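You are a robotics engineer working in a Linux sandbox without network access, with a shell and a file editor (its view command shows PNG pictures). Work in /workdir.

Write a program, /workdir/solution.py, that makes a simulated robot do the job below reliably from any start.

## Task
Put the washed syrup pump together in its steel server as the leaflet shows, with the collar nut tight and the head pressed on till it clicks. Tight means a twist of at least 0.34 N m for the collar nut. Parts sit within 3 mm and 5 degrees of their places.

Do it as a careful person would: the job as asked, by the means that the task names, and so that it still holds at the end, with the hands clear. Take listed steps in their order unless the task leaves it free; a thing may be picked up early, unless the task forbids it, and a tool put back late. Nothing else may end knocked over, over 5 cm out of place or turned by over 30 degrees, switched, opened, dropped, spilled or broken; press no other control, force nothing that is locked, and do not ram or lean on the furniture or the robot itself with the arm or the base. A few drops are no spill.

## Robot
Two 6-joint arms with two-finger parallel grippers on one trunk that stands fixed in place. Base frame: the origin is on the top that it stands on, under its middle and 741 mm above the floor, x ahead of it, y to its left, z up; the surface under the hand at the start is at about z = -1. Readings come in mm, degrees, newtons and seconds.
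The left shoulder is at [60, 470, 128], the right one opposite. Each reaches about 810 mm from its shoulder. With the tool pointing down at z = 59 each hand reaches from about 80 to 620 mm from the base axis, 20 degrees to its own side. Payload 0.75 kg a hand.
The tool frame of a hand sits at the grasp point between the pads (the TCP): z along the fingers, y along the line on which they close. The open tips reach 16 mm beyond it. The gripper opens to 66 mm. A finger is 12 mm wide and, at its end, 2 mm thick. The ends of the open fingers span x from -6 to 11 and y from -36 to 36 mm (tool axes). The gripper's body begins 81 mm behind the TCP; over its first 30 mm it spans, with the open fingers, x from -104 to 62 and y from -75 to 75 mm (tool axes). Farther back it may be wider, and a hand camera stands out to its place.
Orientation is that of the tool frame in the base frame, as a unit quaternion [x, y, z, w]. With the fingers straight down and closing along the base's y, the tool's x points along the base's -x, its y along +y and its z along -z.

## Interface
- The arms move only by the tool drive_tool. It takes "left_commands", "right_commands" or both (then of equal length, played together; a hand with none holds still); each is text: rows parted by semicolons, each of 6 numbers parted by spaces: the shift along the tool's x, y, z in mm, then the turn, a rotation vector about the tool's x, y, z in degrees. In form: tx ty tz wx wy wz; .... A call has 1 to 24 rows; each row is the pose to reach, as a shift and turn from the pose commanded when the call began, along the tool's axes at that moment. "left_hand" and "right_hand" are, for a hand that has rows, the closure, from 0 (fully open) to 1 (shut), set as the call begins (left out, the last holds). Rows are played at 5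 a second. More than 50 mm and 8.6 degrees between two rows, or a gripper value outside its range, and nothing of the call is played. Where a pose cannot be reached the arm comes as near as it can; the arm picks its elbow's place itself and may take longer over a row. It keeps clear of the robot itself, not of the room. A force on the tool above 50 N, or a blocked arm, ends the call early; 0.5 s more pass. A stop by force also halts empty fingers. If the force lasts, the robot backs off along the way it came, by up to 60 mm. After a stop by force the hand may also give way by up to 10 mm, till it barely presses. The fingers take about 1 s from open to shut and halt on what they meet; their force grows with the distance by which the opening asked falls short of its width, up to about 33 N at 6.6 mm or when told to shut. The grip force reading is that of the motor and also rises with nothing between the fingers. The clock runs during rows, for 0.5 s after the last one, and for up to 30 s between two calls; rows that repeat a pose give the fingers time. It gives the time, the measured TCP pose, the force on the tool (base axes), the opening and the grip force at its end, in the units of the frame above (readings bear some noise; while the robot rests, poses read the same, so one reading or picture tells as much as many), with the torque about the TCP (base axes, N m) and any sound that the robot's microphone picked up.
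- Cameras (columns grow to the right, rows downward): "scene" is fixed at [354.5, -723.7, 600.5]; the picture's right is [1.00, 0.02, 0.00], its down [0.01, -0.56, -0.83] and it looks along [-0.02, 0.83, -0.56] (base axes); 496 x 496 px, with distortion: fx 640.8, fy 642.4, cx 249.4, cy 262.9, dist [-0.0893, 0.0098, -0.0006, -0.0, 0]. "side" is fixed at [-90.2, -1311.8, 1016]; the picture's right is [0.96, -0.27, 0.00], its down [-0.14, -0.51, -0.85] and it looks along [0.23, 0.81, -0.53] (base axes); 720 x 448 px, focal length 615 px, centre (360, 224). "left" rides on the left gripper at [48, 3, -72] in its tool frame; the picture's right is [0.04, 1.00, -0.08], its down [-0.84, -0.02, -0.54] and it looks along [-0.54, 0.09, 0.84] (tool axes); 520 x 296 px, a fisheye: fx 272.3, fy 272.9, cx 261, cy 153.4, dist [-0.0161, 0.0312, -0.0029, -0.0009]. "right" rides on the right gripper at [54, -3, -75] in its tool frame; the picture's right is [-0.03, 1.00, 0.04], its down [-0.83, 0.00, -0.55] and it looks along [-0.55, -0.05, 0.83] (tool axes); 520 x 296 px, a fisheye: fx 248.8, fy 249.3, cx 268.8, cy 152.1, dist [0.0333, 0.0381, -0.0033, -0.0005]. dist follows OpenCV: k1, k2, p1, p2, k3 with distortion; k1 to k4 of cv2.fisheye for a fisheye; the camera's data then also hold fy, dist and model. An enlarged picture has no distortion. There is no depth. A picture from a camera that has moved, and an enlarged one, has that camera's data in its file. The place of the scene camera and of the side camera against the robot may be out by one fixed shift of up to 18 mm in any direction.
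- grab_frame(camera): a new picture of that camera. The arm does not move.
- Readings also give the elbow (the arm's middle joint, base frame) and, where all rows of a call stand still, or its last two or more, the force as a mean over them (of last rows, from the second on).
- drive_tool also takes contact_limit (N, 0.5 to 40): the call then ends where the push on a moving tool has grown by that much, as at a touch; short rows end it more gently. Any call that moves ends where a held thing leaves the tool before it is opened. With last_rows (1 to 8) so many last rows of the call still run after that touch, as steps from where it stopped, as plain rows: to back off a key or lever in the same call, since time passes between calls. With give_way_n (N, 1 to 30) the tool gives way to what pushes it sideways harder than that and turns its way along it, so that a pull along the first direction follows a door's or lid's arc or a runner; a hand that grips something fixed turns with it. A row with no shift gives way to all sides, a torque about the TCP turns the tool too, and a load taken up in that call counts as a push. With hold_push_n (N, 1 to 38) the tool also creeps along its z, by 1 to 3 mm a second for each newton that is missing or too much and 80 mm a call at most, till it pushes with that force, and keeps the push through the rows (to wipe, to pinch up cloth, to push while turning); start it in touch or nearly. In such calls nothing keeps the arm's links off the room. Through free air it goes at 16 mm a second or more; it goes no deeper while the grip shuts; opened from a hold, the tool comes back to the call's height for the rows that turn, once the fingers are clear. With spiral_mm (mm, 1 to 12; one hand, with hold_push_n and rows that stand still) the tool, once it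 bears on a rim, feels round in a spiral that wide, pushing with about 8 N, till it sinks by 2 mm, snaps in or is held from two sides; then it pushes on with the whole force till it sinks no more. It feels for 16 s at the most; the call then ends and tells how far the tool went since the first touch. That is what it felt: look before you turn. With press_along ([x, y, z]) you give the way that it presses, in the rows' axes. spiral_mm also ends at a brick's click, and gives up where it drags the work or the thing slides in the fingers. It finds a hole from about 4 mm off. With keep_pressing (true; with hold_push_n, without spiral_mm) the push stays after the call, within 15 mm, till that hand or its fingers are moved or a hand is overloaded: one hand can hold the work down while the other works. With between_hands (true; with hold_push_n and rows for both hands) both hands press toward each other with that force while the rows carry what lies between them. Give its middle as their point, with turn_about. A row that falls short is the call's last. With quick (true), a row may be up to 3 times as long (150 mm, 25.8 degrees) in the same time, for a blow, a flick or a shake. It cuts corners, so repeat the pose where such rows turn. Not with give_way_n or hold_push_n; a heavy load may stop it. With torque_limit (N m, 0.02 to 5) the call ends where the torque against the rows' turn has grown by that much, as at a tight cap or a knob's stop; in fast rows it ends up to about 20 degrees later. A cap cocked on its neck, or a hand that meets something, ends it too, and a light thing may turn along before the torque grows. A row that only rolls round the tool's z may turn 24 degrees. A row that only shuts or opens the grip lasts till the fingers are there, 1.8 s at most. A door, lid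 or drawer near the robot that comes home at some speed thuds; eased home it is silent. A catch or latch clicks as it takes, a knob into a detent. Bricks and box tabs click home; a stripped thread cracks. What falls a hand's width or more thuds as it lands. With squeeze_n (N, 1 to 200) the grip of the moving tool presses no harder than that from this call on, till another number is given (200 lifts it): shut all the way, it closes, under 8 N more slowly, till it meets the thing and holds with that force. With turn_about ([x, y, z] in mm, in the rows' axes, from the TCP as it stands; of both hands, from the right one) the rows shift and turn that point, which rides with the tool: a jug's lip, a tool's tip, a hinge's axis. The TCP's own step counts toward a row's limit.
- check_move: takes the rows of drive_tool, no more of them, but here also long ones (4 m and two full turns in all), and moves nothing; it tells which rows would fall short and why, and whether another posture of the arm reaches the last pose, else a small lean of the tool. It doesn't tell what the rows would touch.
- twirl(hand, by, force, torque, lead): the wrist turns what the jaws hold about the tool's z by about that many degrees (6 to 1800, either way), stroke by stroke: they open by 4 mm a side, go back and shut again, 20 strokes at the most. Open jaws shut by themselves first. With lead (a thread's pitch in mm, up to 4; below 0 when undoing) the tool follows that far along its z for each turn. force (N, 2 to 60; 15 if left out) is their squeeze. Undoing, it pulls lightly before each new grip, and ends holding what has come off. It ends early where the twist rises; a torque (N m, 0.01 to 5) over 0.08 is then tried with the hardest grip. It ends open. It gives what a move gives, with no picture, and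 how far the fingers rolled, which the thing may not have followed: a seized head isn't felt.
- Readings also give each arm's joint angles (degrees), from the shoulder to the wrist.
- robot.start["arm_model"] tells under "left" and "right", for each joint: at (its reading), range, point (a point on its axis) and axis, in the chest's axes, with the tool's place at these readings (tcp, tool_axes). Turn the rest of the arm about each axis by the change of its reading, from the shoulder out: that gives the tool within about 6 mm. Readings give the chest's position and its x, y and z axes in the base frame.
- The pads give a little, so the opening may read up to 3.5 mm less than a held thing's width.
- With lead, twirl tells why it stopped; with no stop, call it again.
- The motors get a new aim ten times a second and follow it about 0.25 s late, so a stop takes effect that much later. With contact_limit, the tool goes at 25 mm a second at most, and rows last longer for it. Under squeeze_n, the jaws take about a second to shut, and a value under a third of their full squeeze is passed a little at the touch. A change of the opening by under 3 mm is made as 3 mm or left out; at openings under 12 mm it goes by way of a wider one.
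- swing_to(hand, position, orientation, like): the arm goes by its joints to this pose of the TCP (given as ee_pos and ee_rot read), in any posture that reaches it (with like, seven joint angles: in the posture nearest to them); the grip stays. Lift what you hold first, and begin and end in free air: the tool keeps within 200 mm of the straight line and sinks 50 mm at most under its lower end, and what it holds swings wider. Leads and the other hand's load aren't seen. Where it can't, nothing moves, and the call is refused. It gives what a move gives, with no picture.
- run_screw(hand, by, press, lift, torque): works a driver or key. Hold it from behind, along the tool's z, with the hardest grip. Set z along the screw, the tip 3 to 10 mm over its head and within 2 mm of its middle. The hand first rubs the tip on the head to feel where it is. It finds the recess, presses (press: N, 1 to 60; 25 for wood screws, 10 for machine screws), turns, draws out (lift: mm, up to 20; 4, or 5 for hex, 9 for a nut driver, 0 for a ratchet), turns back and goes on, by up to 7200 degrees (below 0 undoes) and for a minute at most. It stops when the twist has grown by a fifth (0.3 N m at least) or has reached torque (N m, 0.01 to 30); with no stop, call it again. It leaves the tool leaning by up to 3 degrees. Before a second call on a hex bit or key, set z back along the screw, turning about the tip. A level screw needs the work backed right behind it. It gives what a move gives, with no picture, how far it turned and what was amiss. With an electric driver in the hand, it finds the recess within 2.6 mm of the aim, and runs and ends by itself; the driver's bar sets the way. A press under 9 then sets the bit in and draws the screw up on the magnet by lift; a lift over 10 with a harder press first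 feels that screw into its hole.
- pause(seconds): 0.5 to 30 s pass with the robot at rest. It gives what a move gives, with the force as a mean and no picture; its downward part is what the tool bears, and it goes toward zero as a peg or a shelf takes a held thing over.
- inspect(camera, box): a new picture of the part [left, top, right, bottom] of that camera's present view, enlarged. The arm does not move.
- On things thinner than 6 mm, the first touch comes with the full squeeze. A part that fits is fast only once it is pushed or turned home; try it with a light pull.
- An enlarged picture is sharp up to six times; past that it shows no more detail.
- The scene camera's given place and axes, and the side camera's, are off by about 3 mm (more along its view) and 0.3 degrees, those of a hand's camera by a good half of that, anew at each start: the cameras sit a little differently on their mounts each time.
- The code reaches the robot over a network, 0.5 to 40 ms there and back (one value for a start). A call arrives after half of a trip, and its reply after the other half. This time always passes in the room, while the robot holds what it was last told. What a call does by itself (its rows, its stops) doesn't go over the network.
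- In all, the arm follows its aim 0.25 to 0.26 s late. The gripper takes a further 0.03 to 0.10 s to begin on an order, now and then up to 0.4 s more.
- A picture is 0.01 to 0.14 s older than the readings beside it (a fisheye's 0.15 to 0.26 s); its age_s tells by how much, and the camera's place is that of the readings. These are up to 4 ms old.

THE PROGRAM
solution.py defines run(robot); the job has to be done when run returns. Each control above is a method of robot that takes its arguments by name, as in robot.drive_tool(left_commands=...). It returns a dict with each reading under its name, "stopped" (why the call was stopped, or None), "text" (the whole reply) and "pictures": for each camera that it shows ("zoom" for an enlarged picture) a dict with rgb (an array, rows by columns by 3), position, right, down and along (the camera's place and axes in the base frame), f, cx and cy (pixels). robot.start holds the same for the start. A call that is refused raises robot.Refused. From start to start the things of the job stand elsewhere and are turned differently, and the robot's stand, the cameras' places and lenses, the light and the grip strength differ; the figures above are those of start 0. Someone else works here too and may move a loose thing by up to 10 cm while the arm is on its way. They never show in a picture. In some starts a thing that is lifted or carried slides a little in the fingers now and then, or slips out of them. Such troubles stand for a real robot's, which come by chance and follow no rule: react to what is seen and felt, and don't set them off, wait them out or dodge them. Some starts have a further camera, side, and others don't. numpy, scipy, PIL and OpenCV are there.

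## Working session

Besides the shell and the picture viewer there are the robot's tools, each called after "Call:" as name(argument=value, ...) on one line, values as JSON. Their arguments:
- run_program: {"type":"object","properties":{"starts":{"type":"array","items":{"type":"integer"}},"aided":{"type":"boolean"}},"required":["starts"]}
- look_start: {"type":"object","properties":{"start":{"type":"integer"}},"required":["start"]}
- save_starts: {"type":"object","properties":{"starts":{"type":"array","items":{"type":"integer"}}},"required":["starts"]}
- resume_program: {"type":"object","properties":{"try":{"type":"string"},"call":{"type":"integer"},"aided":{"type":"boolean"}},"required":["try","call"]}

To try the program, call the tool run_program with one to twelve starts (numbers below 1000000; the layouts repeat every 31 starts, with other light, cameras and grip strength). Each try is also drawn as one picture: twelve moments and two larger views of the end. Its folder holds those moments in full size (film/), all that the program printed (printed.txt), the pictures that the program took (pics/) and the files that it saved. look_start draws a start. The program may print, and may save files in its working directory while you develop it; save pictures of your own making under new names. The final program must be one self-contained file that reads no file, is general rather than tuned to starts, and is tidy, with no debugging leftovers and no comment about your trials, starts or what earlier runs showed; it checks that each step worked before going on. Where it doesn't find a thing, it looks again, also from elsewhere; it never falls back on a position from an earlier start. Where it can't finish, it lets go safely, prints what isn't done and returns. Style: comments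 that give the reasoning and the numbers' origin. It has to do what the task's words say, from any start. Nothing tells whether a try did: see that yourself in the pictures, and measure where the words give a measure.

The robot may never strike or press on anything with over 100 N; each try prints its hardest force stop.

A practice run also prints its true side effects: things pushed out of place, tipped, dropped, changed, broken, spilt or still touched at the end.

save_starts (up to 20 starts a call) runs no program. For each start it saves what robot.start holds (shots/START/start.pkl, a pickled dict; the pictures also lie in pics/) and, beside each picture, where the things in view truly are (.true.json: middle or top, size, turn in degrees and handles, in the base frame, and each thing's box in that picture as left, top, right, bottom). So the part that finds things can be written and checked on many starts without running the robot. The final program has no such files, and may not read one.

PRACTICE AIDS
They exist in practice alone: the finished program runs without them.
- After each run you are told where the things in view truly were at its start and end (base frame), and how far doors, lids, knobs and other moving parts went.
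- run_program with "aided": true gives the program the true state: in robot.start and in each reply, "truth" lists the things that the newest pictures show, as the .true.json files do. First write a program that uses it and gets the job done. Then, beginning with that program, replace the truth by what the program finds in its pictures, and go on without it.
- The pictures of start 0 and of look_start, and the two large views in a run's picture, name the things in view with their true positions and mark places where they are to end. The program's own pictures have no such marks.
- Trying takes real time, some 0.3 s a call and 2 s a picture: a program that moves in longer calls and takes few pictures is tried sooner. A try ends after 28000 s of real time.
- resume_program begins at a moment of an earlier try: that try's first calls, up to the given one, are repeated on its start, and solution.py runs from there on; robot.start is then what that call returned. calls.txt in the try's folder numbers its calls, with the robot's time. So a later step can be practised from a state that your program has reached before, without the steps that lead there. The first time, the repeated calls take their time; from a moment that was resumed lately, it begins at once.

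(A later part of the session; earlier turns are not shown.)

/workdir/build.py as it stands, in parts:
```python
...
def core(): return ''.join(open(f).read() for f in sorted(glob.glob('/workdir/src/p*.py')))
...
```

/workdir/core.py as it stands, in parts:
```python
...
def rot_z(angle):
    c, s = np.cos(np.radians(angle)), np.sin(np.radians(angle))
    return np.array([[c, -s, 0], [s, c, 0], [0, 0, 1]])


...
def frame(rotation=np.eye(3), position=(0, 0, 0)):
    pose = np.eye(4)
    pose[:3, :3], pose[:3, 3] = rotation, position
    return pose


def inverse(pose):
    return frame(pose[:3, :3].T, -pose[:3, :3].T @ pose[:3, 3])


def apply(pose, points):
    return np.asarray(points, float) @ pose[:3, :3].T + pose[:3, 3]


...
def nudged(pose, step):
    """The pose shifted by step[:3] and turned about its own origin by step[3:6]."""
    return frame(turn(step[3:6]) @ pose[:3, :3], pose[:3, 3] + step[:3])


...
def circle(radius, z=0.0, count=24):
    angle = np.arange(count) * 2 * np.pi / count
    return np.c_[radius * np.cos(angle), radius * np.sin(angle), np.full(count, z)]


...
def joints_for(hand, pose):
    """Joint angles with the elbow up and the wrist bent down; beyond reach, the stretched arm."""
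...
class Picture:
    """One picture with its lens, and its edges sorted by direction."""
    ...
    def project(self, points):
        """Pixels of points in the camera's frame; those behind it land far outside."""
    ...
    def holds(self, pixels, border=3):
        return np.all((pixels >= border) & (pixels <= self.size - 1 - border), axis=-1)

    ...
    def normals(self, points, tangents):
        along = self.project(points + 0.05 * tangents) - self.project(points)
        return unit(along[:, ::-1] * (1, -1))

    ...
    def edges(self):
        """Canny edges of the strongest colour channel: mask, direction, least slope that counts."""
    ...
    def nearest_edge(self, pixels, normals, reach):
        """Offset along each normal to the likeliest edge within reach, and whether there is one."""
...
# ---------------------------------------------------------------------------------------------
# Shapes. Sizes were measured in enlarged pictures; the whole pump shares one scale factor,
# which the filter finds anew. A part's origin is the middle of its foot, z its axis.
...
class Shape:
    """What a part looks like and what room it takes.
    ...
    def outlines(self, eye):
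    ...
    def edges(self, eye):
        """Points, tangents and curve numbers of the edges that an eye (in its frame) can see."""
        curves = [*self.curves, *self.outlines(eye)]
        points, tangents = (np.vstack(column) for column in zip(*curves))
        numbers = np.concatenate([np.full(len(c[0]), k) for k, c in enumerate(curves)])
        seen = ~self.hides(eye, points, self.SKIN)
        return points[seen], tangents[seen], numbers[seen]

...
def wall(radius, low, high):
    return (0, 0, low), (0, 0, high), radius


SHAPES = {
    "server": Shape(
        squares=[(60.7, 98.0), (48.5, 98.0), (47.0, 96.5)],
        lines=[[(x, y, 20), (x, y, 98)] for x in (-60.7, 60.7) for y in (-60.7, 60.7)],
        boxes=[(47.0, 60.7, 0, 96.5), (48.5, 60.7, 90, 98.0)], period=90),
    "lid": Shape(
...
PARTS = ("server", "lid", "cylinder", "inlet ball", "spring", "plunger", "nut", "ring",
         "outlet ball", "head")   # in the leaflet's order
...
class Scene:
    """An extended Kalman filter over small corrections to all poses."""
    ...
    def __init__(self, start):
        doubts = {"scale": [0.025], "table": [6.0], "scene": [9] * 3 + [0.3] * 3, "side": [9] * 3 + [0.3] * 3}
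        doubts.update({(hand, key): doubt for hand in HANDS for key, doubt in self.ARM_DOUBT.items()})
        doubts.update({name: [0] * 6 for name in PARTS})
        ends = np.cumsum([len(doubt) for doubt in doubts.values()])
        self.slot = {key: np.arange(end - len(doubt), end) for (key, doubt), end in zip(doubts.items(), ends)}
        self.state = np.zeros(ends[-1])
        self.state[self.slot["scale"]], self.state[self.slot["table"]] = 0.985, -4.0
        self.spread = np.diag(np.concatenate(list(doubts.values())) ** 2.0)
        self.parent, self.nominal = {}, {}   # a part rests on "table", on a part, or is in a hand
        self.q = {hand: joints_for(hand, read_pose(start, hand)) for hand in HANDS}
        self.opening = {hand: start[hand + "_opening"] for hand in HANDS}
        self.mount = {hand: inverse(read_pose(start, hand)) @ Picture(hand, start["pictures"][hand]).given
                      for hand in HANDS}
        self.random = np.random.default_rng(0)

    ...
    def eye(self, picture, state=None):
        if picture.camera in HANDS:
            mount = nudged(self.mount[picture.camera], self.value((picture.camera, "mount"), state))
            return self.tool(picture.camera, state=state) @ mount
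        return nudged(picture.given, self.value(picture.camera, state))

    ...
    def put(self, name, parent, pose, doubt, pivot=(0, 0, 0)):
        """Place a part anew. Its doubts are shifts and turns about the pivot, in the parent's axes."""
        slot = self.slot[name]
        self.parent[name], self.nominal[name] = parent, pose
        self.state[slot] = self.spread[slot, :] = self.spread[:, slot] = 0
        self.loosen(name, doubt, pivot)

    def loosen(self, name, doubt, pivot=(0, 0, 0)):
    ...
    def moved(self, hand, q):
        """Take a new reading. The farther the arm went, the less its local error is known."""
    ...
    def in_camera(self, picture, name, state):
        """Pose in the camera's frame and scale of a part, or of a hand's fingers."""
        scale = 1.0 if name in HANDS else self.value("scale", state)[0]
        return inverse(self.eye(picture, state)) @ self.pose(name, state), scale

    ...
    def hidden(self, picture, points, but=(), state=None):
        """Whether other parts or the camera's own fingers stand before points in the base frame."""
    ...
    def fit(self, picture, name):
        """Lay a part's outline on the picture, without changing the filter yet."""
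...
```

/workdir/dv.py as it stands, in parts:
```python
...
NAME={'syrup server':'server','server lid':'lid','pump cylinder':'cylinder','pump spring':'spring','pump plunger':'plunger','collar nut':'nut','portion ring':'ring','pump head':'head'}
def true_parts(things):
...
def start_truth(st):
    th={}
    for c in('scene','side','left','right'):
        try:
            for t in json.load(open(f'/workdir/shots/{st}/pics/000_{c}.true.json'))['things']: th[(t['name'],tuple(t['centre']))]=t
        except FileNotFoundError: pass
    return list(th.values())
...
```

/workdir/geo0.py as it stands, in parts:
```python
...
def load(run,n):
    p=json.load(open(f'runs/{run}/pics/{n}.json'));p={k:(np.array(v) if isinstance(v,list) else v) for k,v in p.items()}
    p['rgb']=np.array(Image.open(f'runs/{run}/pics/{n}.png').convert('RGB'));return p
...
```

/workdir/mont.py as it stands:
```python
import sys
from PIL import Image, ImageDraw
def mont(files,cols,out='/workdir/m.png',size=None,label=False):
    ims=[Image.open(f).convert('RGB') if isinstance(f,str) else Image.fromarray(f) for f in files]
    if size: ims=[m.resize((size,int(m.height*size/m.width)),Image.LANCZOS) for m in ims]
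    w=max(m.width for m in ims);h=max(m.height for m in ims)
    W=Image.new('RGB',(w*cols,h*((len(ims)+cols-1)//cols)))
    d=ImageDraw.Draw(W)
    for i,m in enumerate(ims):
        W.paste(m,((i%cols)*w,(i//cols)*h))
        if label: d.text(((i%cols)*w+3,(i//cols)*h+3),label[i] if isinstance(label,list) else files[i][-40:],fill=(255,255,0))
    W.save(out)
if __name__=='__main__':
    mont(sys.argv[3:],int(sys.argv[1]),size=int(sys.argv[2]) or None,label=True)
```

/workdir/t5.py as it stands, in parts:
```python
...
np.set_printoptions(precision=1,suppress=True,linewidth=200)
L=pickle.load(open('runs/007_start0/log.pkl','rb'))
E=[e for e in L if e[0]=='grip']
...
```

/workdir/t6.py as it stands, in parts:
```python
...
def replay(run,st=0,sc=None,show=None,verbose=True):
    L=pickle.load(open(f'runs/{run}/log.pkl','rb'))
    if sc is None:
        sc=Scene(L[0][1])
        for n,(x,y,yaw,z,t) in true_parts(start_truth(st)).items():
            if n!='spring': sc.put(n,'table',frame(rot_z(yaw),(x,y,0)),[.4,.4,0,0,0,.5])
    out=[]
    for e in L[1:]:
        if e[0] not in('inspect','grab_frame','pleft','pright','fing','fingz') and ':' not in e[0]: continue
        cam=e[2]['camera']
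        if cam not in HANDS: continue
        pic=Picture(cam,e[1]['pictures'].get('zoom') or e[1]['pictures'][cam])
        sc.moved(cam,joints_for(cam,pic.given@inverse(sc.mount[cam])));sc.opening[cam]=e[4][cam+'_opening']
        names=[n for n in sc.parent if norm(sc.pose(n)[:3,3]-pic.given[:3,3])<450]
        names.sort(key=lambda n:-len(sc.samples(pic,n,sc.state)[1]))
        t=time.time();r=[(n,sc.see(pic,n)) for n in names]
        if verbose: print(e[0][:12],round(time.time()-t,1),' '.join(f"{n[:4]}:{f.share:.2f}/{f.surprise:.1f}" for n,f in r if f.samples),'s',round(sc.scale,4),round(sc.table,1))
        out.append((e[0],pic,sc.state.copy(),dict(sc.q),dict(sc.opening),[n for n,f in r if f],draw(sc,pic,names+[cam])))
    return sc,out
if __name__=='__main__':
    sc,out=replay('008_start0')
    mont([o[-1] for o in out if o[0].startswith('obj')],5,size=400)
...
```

View /workdir/m.png

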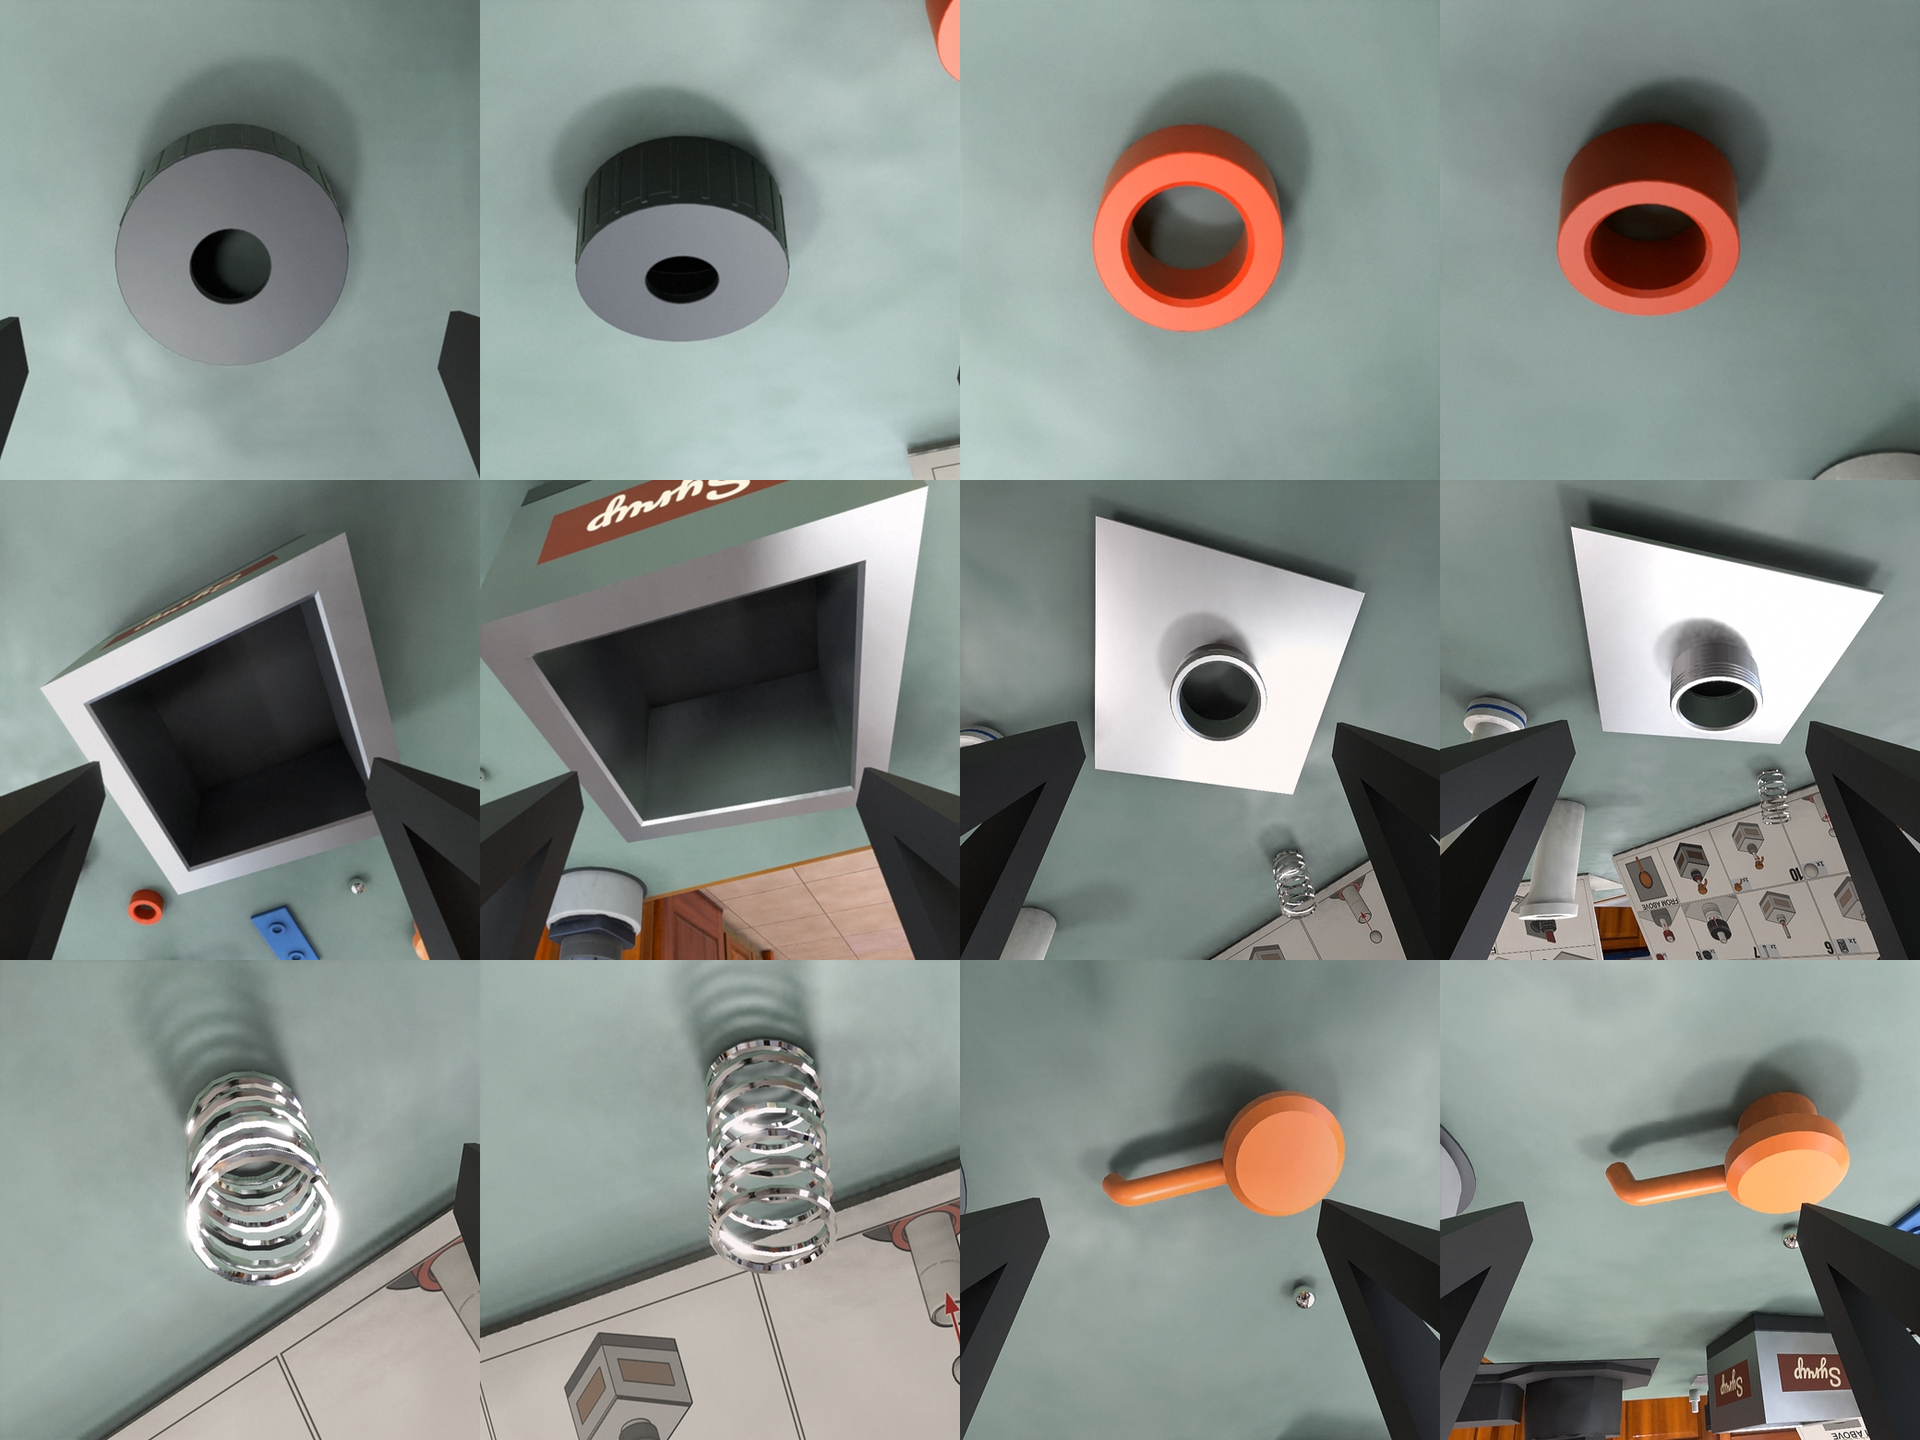

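```bash
cd /workdir && cat > tune.py <<'E'
"""shape tuning: free pose per picture, shared parameters"""
from dv import *
from scipy.optimize import least_squares
import core
LOG={}
def log(run):
    if run not in LOG: LOG[run]=pickle.load(open(f'runs/{run}/log.pkl','rb'))
    return LOG[run]
def getpic(run,i):
    e=log(run)[i];cam=e[2]['camera']
    return Picture(cam,e[1]['pictures'].get('zoom') or e[1]['pictures'][cam]),e[4][cam+'_opening']
def scene0(run,st=0):
    sc=Scene(log(run)[0][1])
    sc.state[sc.slot['scale']]=1;sc.spread[0,0]=1e-6
    sc.state[sc.slot['table']]=-1
    for n,(x,y,yaw,z,t) in true_parts(start_truth(st)).items():
        sc.put(n,'table',frame(rot_z(yaw),(x,y,0)),[.4,.4,0,0,0,.5])
    return sc
def allcurves(sh,eye):
    cs=[*sh.curves,*sh.outlines(eye)]
    return cs
def tune(name,make,par,free,pics,rounds=(6,4,3,2.5,2),show=True,prior=1.0,init=None,minshare=0.3):
    """pics: list of (pic, pose in camera, hidefn)"""
    par=dict(par);p0=dict(par);poses=[p[1] for p in pics]
    for reach in rounds:
        sh=make(**par);obs=[]
        for (pic,_,hide),T in zip(pics,poses):
            P,Tn,c=sh.edges(inverse(T)[:3,3]);P=apply(T,P)
            ok=pic.holds(pic.project(P))&~hide(P);P,Tn,c=P[ok],Tn[ok],c[ok]
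            N=pic.normals(P,Tn@T[:3,:3].T);u=pic.project(P);d,f=pic.nearest_edge(u,N,reach)
            obs.append((( u+d[:,None]*N)[f],N[f],c[f]))
        def res(x,per=False):
            pp=dict(par);pp.update({k:x[i] for i,k in enumerate(free)});s=make(**pp);out=[];info=[]
            for j,((pic,_,_),T,(U,N,c)) in enumerate(zip(pics,poses,obs)):
                T2=nudged(T,x[len(free)+6*j:][:6]);cs=allcurves(s,inverse(T2)[:3,3])
                for k in np.unique(c):
                    if k>=len(cs): out.append(np.zeros((c==k).sum()));continue
                    P=apply(T2,cs[k][0]);tn=cs[k][1]@T2[:3,:3].T
                    u=pic.project(P);n=pic.normals(P,tn);Uk=U[c==k]
                    a=((Uk[:,None]-u[None])**2).sum(2).argmin(1)
                    r=((Uk-u[a])*n[a]).sum(1);out.append(r);info.append((j,k,len(r),np.median(r),np.median(abs(r))))
                out.append(x[len(free)+6*j:][:6]*0.05)
            if per: return info
            return np.concatenate(out+[np.array([(x[i]-p0[k])/prior for i,k in enumerate(free)])])
        x0=np.r_[[par[k] for k in free],np.zeros(6*len(pics))]
        def jac(x):
            r=res(x);J=[]
            for i in range(len(x)):
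                y=x.copy();y[i]+=1e-4;d=(res(y)-r)/1e-4;d[abs(d)>200]=0;J.append(d)
            return np.array(J).T
        x=x0.copy()
        for it in range(3):
            r=res(x);J=jac(x);w=1/(1+(r/(reach/4))**2);w[-len(free):]=1
            H=J.T@(w[:,None]*J);x=x-np.linalg.solve(H+1e-6*np.eye(len(x)),J.T@(w*r))
        info=res(x,True)
        par.update({k:float(x[i]) for i,k in enumerate(free)});poses=[nudged(T,x[len(free)+6*j:][:6]) for j,T in enumerate(poses)]
    sd=np.sqrt(np.diag(np.linalg.inv(H)))
    print(name,' '.join(f'{k}={par[k]:.2f}({sd[i]:.2f})' for i,k in enumerate(free)),'med',round(np.median(abs(r)),2))
    ims=[];sh=make(**par)
    for (pic,_,hide),T in zip(pics,poses):
        im=pic.rgb.copy();P,Tn,c=sh.edges(inverse(T)[:3,3]);P=apply(T,P);ok=pic.holds(pic.project(P))&~hide(P);P,Tn=P[ok],Tn[ok]
        u=pic.project(P);d,f=pic.nearest_edge(u,pic.normals(P,Tn@T[:3,:3].T),2.0)
        for a,o in zip(u,f&(abs(d)<1.3)): cv2.circle(im,tuple(int(v) for v in np.round(a*8)),9,(0,255,0) if o else (255,0,255),-1,cv2.LINE_AA,3)
        ims.append(im)
    return par,poses,ims
def prep(name,items,st=0,rest=True):
    out=[]
    for run,i in items:
        sc=scene0(run,st)
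        # start from the rough arm errors known for start 0
        pic,op=getpic(run,i);cam=pic.camera
        sc.moved(cam,joints_for(cam,pic.given@inverse(sc.mount[cam])));sc.opening[cam]=op
        j=i
        while not log(run)[j][0].startswith('raw'): j-=1
        raw,_=getpic(run,j)
        if name=='server': sc.loosen(name,[40,40,0,0,0,10] if run[:3]=='007' else [0]*6)
        for _ in range(3):
            f=max((sc.fit(raw,name) for _ in range(3)),key=lambda f:f.share)
            if f.state is not None: sc.state=f.state;sc.spread=f.spread*0.5+0.02*sc.spread
        f=sc.fit(pic,name)
        if f.state is not None: sc.state=f.state
        T,s=sc.in_camera(pic,name,sc.state);T[:3,3]/=s
        out.append((pic,T,lambda P,sc=sc,pic=pic:sc.hidden(pic,apply(sc.eye(pic),P),list(PARTS))))
    return out
A,B='007_start0','008_start0'
E
cat > t7.py <<'E'
from tune import *
def lid(w,zp,rb,rt,ri1,ri,h,hc,zb):
    return Shape(squares=[(w,zp)],rings=[(rt,h),(ri1,h),(ri,hc),(rb,zb)],rods=[wall(rb,zp,h-2)],tubes=[(ri,rb,0,hc),(ri1,rt,20,h)],boxes=[(15,w,zp-2,zp),(15,46.3,0,7)],period=90)
P=dict(w=57.6,zp=9.5,rb=21.4,rt=20.9,ri1=19.3,ri=17.9,h=29.7,hc=28.2,zb=9.5)
core.SHAPES['lid']=lid(**P)
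pics=prep('lid',[(A,79),(A,84),(B,26),(B,27),(B,32)])
par,poses,ims=tune('lid',lid,P,['zp','rb','rt','ri1','ri','hc','zb'],pics,prior=3)
mont(ims,3)
E
time python3 t7.py; python3 - <<'E'
import sys;sys.path.insert(0,'/workdir')
from dv import *
for t in start_truth(0):
    if t['name'] in NAME or 'ball' in t['name']: print({k:v for k,v in t.items() if k not in('box',)})
E
```

```text
lid zp=9.94(0.06) rb=21.84(0.04) rt=21.63(0.03) ri1=19.32(0.03) ri=18.05(0.03) hc=28.39(0.04) zb=10.20(0.07) med 0.15
{'name': 'syrup server', 'centre': [210.0, -220.0, 48.0], 'size': [121.0, 121.0, 98.0], 'yaw': 171.0, 'tilt': 0, 'foot_top_z': [-1.0, 97.0]}
{'name': 'server lid', 'centre': [376.0, 213.0, 14.0], 'size': [115.0, 115.0, 30.0], 'yaw': 129.0, 'tilt': 0, 'foot_top_z': [-1.0, 29.0]}
{'name': 'pump cylinder', 'centre': [425.0, -15.0, 49.0], 'size': [43.0, 43.0, 100.0], 'yaw': 98.0, 'tilt': 0, 'foot_top_z': [-1.0, 99.0]}
{'name': 'valve ball', 'centre': [278.0, 126.0, 6.0], 'size': [13.0, 13.0, 13.0], 'yaw': 143.0, 'tilt': 0, 'foot_top_z': [-1.0, 12.0]}
{'name': 'pump spring', 'centre': [514.0, 163.0, 21.0], 'size': [25.0, 24.0, 43.0], 'yaw': 98.0, 'tilt': 0, 'foot_top_z': [-1.0, 42.0]}
{'name': 'pump plunger', 'centre': [325.0, 95.0, 50.0], 'size': [27.0, 27.0, 102.0], 'yaw': 1.0, 'tilt': 0, 'foot_top_z': [-1.0, 101.0]}
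{'name': 'portion ring', 'centre': [374.0, -103.0, 6.0], 'size': [29.0, 29.0, 14.0], 'yaw': -32.0, 'tilt': 0, 'foot_top_z': [-1.0, 13.0]}
{'name': 'valve ball', 'centre': [211.0, -37.0, 6.0], 'size': [13.0, 13.0, 13.0], 'yaw': 92.0, 'tilt': 0, 'foot_top_z': [-1.0, 12.0]}
{'name': 'collar nut', 'centre': [409.0, -187.0, 10.0], 'size': [55.0, 55.0, 23.0], 'yaw': -19.0, 'tilt': 0, 'foot_top_z': [-1.0, 22.0]}
{'name': 'pump head', 'centre': [151.0, 29.0, 14.0], 'size': [45.0, 93.0, 29.0], 'yaw': -66.0, 'tilt': 0, 'foot_top_z': [-1.0, 29.0]}
{'name': 'ball rest', 'centre': [291.0, -3.0, 3.0], 'size': [79.0, 33.0, 8.0], 'yaw': -94.0, 'tilt': 0, 'foot_top_z': [-1.0, 7.0]}
real	0m10.050s
user	0m11.058s
sys	0m0.426s
```

View /workdir/m.png

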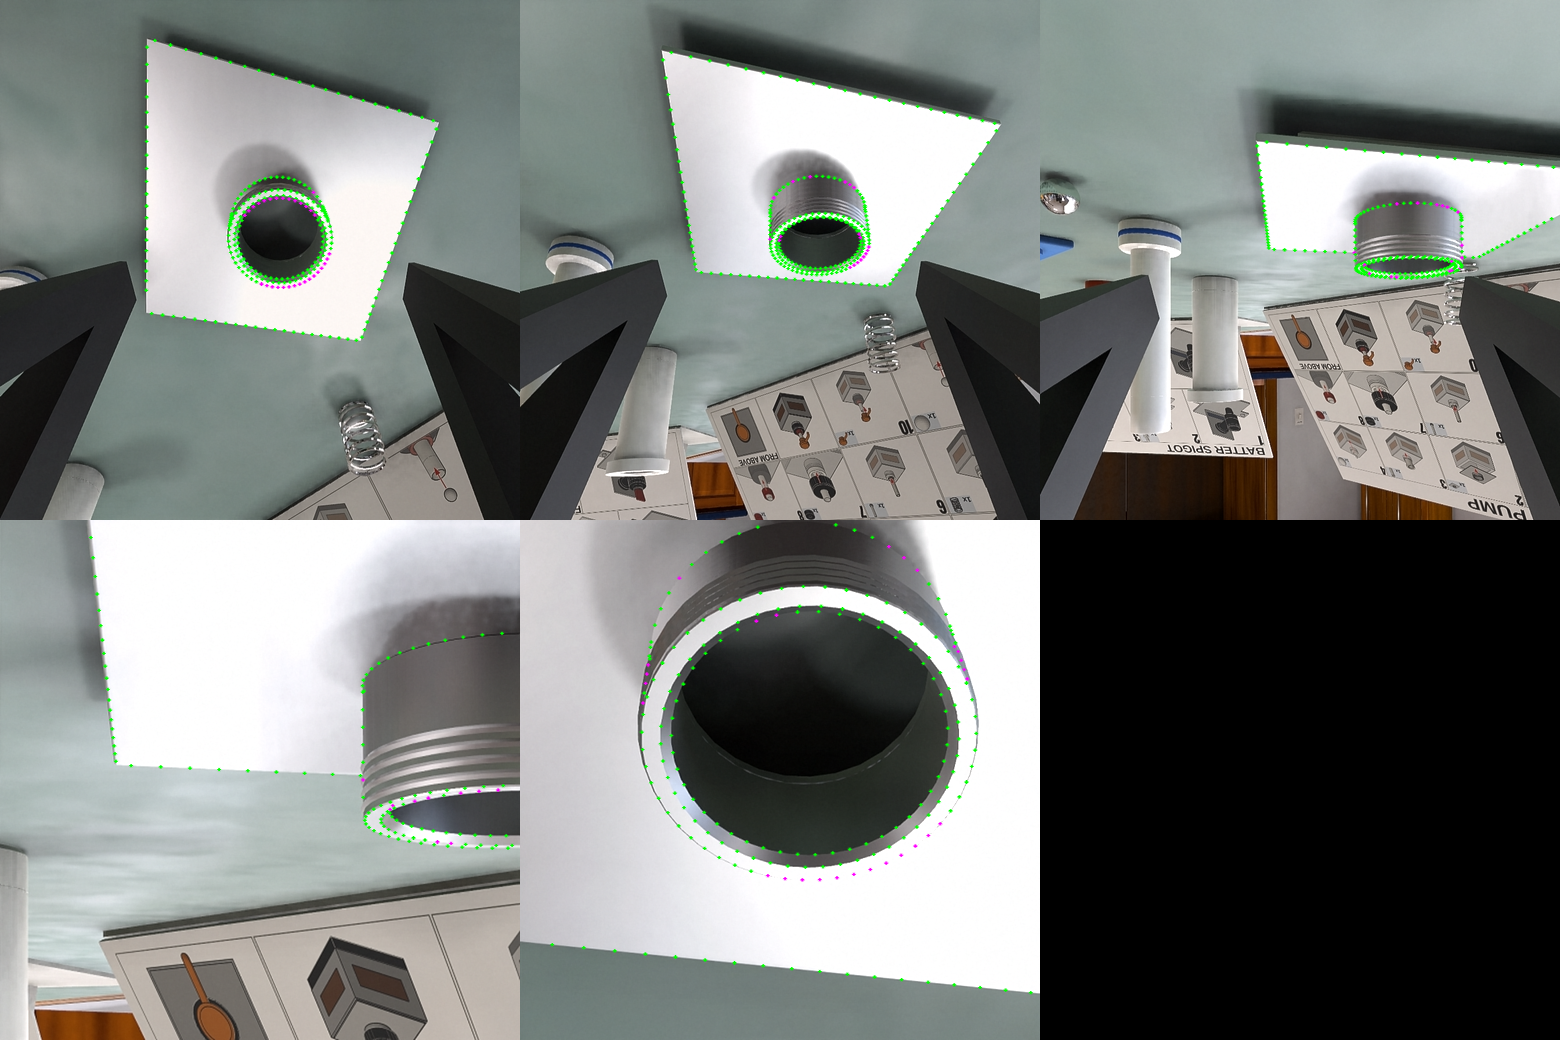

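```bash
cd /workdir && cat > t8.py <<'E'
from dv import *
from scipy.optimize import linprog
D={}
for st in range(20):
    for t in start_truth(st):
        n=NAME.get(t['name']) or ('ball' if t['name']=='valve ball' else None)
        if n:
            for k in range(3): D.setdefault((n,k),{})[st]=t['size'][k]
keys=sorted(D);sts=sorted({s for d in D.values() for s in d})
# log size = log nominal + log scale within rounding; range of each nominal with scale0=1
A=[];b=[]
for i,k in enumerate(keys):
    for s,v in D[k].items():
        r=np.zeros(len(keys)+len(sts));r[i]=1;r[len(keys)+sts.index(s)]=1
        A+= [r,-r];b+=[np.log(v+.52),-np.log(v-.52)]
Aeq=np.zeros((1,len(keys)+len(sts)));Aeq[0,len(keys)]=1
for i,k in enumerate(keys):
    c=np.zeros(len(keys)+len(sts));c[i]=1
    lo=linprog(c,A,b,Aeq,[0],bounds=(None,None));hi=linprog(-c,A,b,Aeq,[0],bounds=(None,None))
    print(k,np.exp([lo.fun,-hi.fun]) if lo.success else 'infeasible',end='; ')
print()
print([round(D['server',0][s]/121.4,3) for s in sts if s in D['server',0]])
E
python3 t8.py
cat > t7.py <<'E'
from tune import *
ims=[]
def cyl(rf,h,rc,ri,hc,zf,rb,z0):
    return Shape(rings=[(rf,h),(rc,h),(ri,hc),(rf,zf),(rb,z0)],rods=[wall(rb,1,zf-1),wall(rf,zf,h)],tubes=[(ri,rb,0,95),(ri,rf,zf,hc),(rc,rf,95,h)])
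P=dict(rf=21.5,h=99.6,rc=15.0,ri=13.4,hc=98.1,zf=91.2,rb=17.6,z0=0)
core.SHAPES['cylinder']=cyl(**P)
par,_,im=tune('cyl',cyl,P,['rf','rc','ri','hc','zf','rb'],prep('cylinder',[(A,56),(B,6),(B,7),(B,8),(B,13)]));ims+=[im[0],im[1],im[4]]
def pl(rt,ri,h,rs,rp,zp,z1,z2,z0):
    return Shape(rings=[(rt,h),(ri,h),(rp,zp),(rp,z0),(rp,z1),(rp,z2)],rods=[wall(rs,zp+1,h-1),wall(rp,1,zp)],tubes=[(ri,rs,10,h-.7),(ri,rt,90,h),(0,rp,0,zp)])
P=dict(rt=8.3,ri=6.9,h=101.7,rs=8.8,rp=13.2,zp=12,z1=4.8,z2=7.4,z0=0.5)
core.SHAPES['plunger']=pl(**P)
par,_,im=tune('pl',pl,P,['rt','ri','rs','rp','zp','z1','z2'],prep('plunger',[(A,89),(A,94),(B,37),(B,38),(B,39),(B,44)]));ims+=im
def nut(r,h,ri,rw,r0):
    return Shape(rings=[(r,h),(ri,h),(r0,0)],rods=[wall(rw,0,h)],tubes=[(ri,r,0,h)])
P=dict(r=27.1,h=22.5,ri=9.5,rw=27.4,r0=27.3)
par,_,im=tune('nut',nut,P,['h','ri','rw','r0'],prep('nut',[(A,36),(A,41),(B,18)]));ims+=im[1:]
def ring(r,h,rc,ri,hc,r0):
    return Shape(rings=[(r,h),(rc,h),(ri,hc),(r0,0)],rods=[wall(r,0,h)],tubes=[(ri,r,0,hc),(rc,r,9,h)])
P=dict(r=14.6,h=13.6,rc=10.3,ri=9.2,hc=12.6,r0=14.6)
par,_,im=tune('ring',ring,P,['h','rc','ri','hc'],prep('ring',[(A,46),(A,51)]));ims+=im[1:]
def head(rt,h,r,z1,z2,rb,zs,rs,x1,z3,x2,z4):
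    return Shape(rings=[(rt,h),(r,z1),(r,z2),(rb,0)],rods=[wall(r,z2,z1),wall(rb,0,14),((23,0,zs),(56,0,zs),rs),((x1,0,z3),(x2,0,z4),rs)],tubes=[(0,rb,0,18),(0,r,z2,z1),(0,rt,20,h)],period=360)
P=dict(rt=18.6,h=29.3,r=22.5,z1=25.3,z2=17.4,rb=15.7,zs=19.5,rs=4.6,x1=61,z3=16,x2=66,z4=7)
par,_,im=tune('head',head,P,['rt','z1','z2','rb','zs','rs','x1','x2'],prep('head',[(A,109),(A,114),(B,49),(B,54)]),prior=2);ims+=im[1:3]
def srv(w,h,wi,wj,hj):
    return Shape(squares=[(w,h),(wi,h),(wj,hj)],lines=[[(x,y,20),(x,y,h)] for x in(-w,w) for y in(-w,w)],boxes=[(wj,w,0,hj),(wi,w,90,h)],period=90)
P=dict(w=60.7,h=98,wi=48.5,wj=47,hj=96.5)
par,_,im=tune('srv',srv,P,['wi','wj','hj'],prep('server',[(A,71)]));ims+=im
mont(ims,5,size=400)
E
time python3 t7.py
```

```text
('ball', 0) [12.6 12.8]; ('ball', 1) [12.6 12.8]; ('ball', 2) [12.6 12.8]; ('cylinder', 0) [42.78 43.25]; ('cylinder', 1) [42.78 43.25]; ('cylinder', 2) [ 99.48 100.15]; ('head', 0) [44.58 45.28]; ('head', 1) [92.62 93.52]; ('head', 2) [29.06 29.5 ]; ('lid', 0) [114.79 115.52]; ('lid', 1) [114.79 115.52]; ('lid', 2) [29.55 30.01]; ('nut', 0) [54.48 54.97]; ('nut', 1) [54.48 54.97]; ('nut', 2) [22.48 22.65]; ('plunger', 0) [27.2  27.52]; ('plunger', 1) [27.2  27.52]; ('plunger', 2) [101.48 102.17]; ('ring', 0) [29.06 29.5 ]; ('ring', 1) [29.06 29.5 ]; ('ring', 2) [13.51 13.75]; ('server', 0) [120.67 121.52]; ('server', 1) [120.67 121.52]; ('server', 2) [97.48 98.1 ]; ('spring', 0) [25.25 25.52]; ('spring', 1) [24.   24.31]; ('spring', 2) [42.78 43.25]; 
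[0.997, 0.988, 0.947, 1.013, 0.972, 0.98, 0.988, 1.005, 0.964, 0.964, 0.997, 0.997, 1.005, 0.98, 0.956, 0.98, 0.964, 0.972, 0.972]
cyl rf=21.49(0.08) rc=15.60(0.06) ri=14.08(0.06) hc=98.23(0.07) zf=91.02(0.05) rb=17.64(0.05) med 0.24
pl rt=8.41(0.08) ri=7.02(0.06) rs=8.92(0.04) rp=13.83(0.05) zp=11.92(0.06) z1=4.78(0.05) z2=7.19(0.05) med 0.2
nut h=22.21(0.07) ri=9.37(0.04) rw=27.40(0.06) r0=27.13(0.07) med 0.23
ring h=13.65(0.12) rc=10.30(0.03) ri=9.30(0.03) hc=12.70(0.12) med 0.14
head rt=18.55(0.04) z1=25.38(0.07) z2=17.54(0.09) rb=15.65(0.10) zs=20.50(0.17) rs=4.85(0.03) x1=62.77(0.27) x2=66.91(0.28) med 0.1
srv wi=48.37(0.05) wj=47.12(0.05) hj=95.99(0.09) med 0.19
real	0m32.471s
user	0m34.977s
sys	0m0.612s
```

View /workdir/m.png

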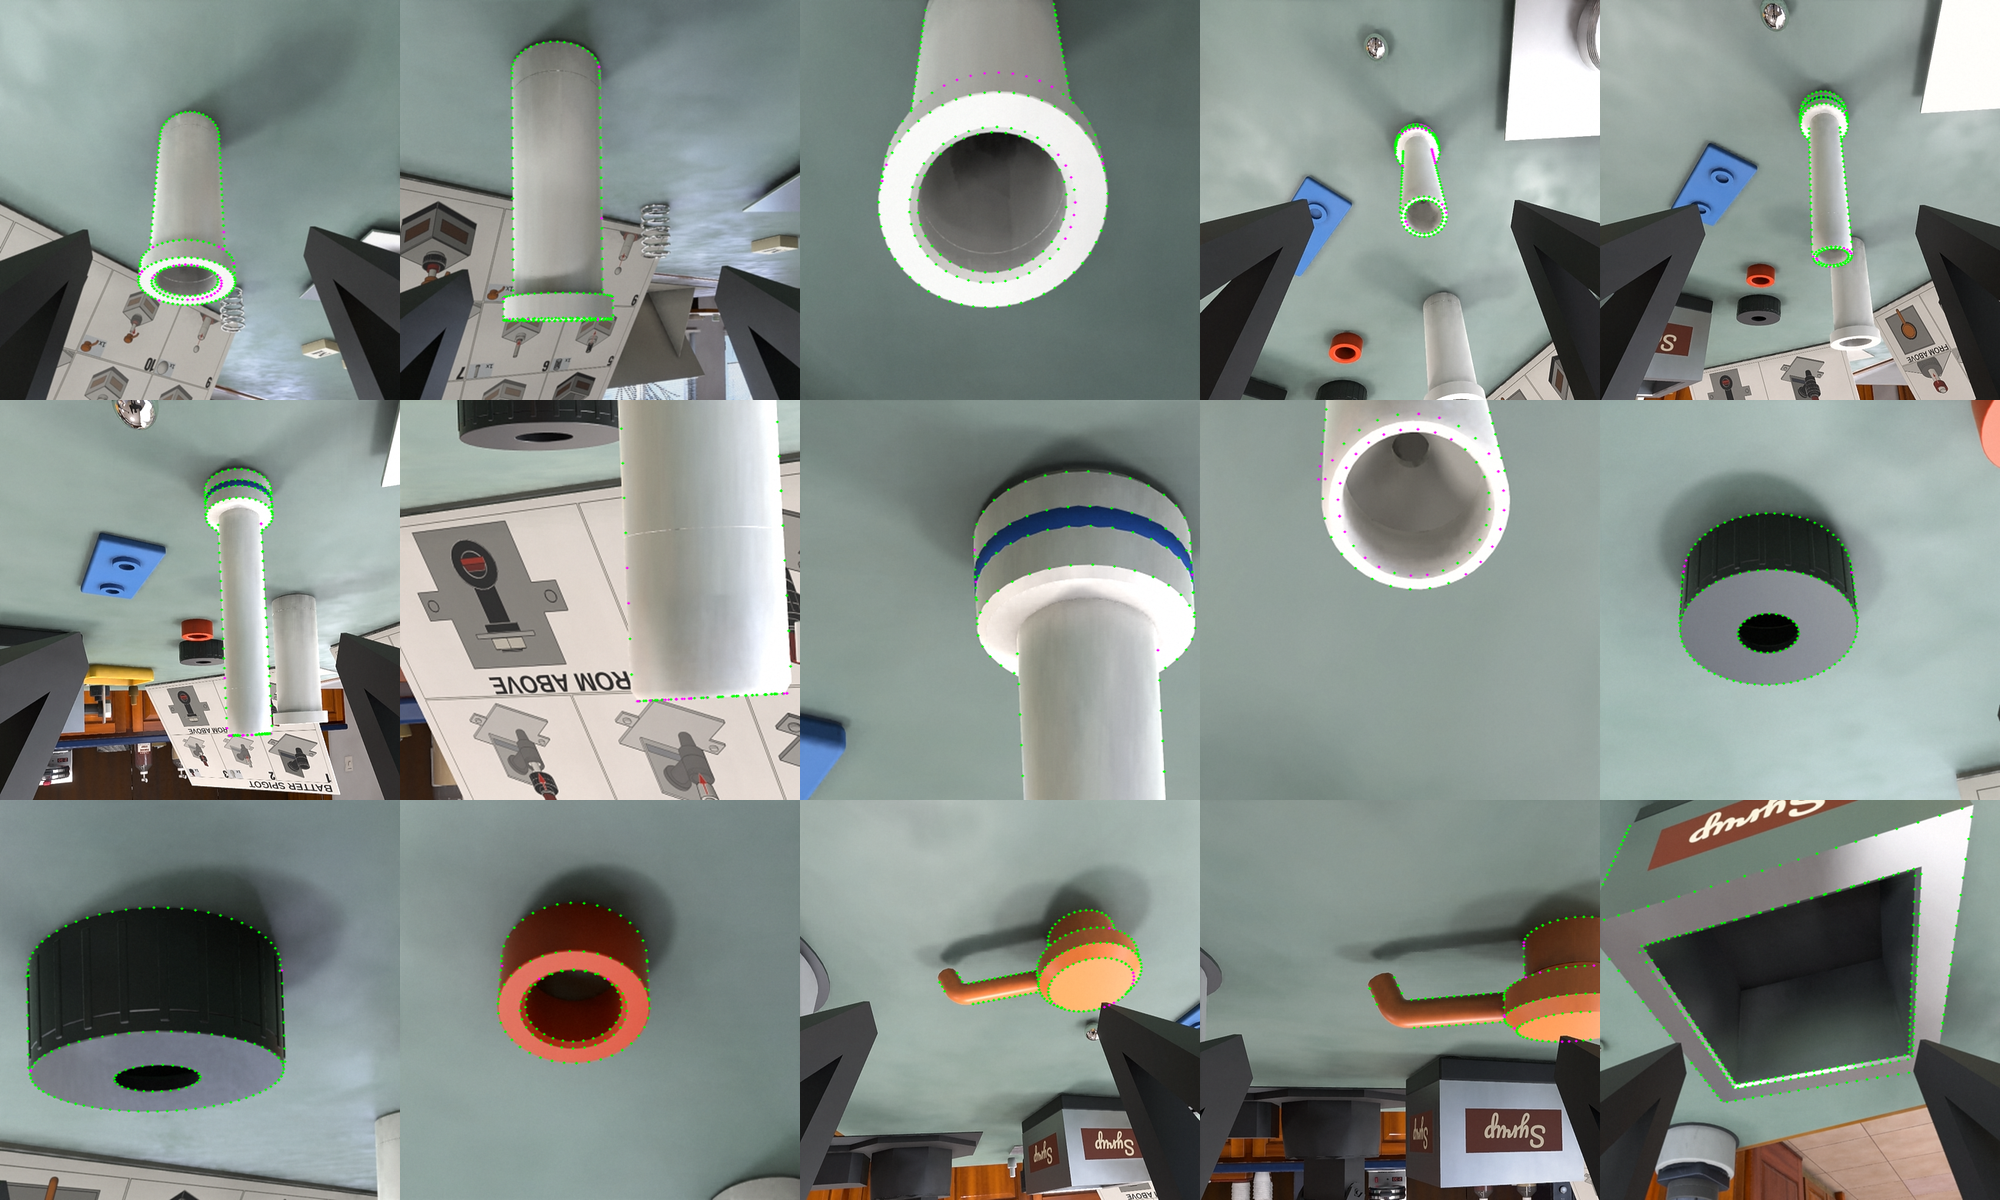

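```bash
cd /workdir && python3 - <<'E'
from tune import *
a=getpic(B,59)[0].rgb;b=getpic(A,104)[0].rgb;c=getpic(A,99)[0].rgb
up=lambda x:cv2.resize(x,None,fx=2.2,fy=2.2,interpolation=cv2.INTER_CUBIC)
mont([up(a[30:400,290:520]),up(b[50:420,180:410]),up(c[50:420,170:400])],3)
ims=[getpic(A,i)[0].rgb for i in (18,21,24,27,30)]
print([(getpic(A,i)[0].camera,getpic(A,i)[1]) for i in (18,21,24,27,30)])
mont([np.uint8(255*(x/255)**0.6) for x in ims[:4]],4,out='m2.png',size=480)
E
```

```text
[('right', 66.0), ('right', 43.9), ('right', 22.1), ('right', 0.0), ('right', 66.0)]
```

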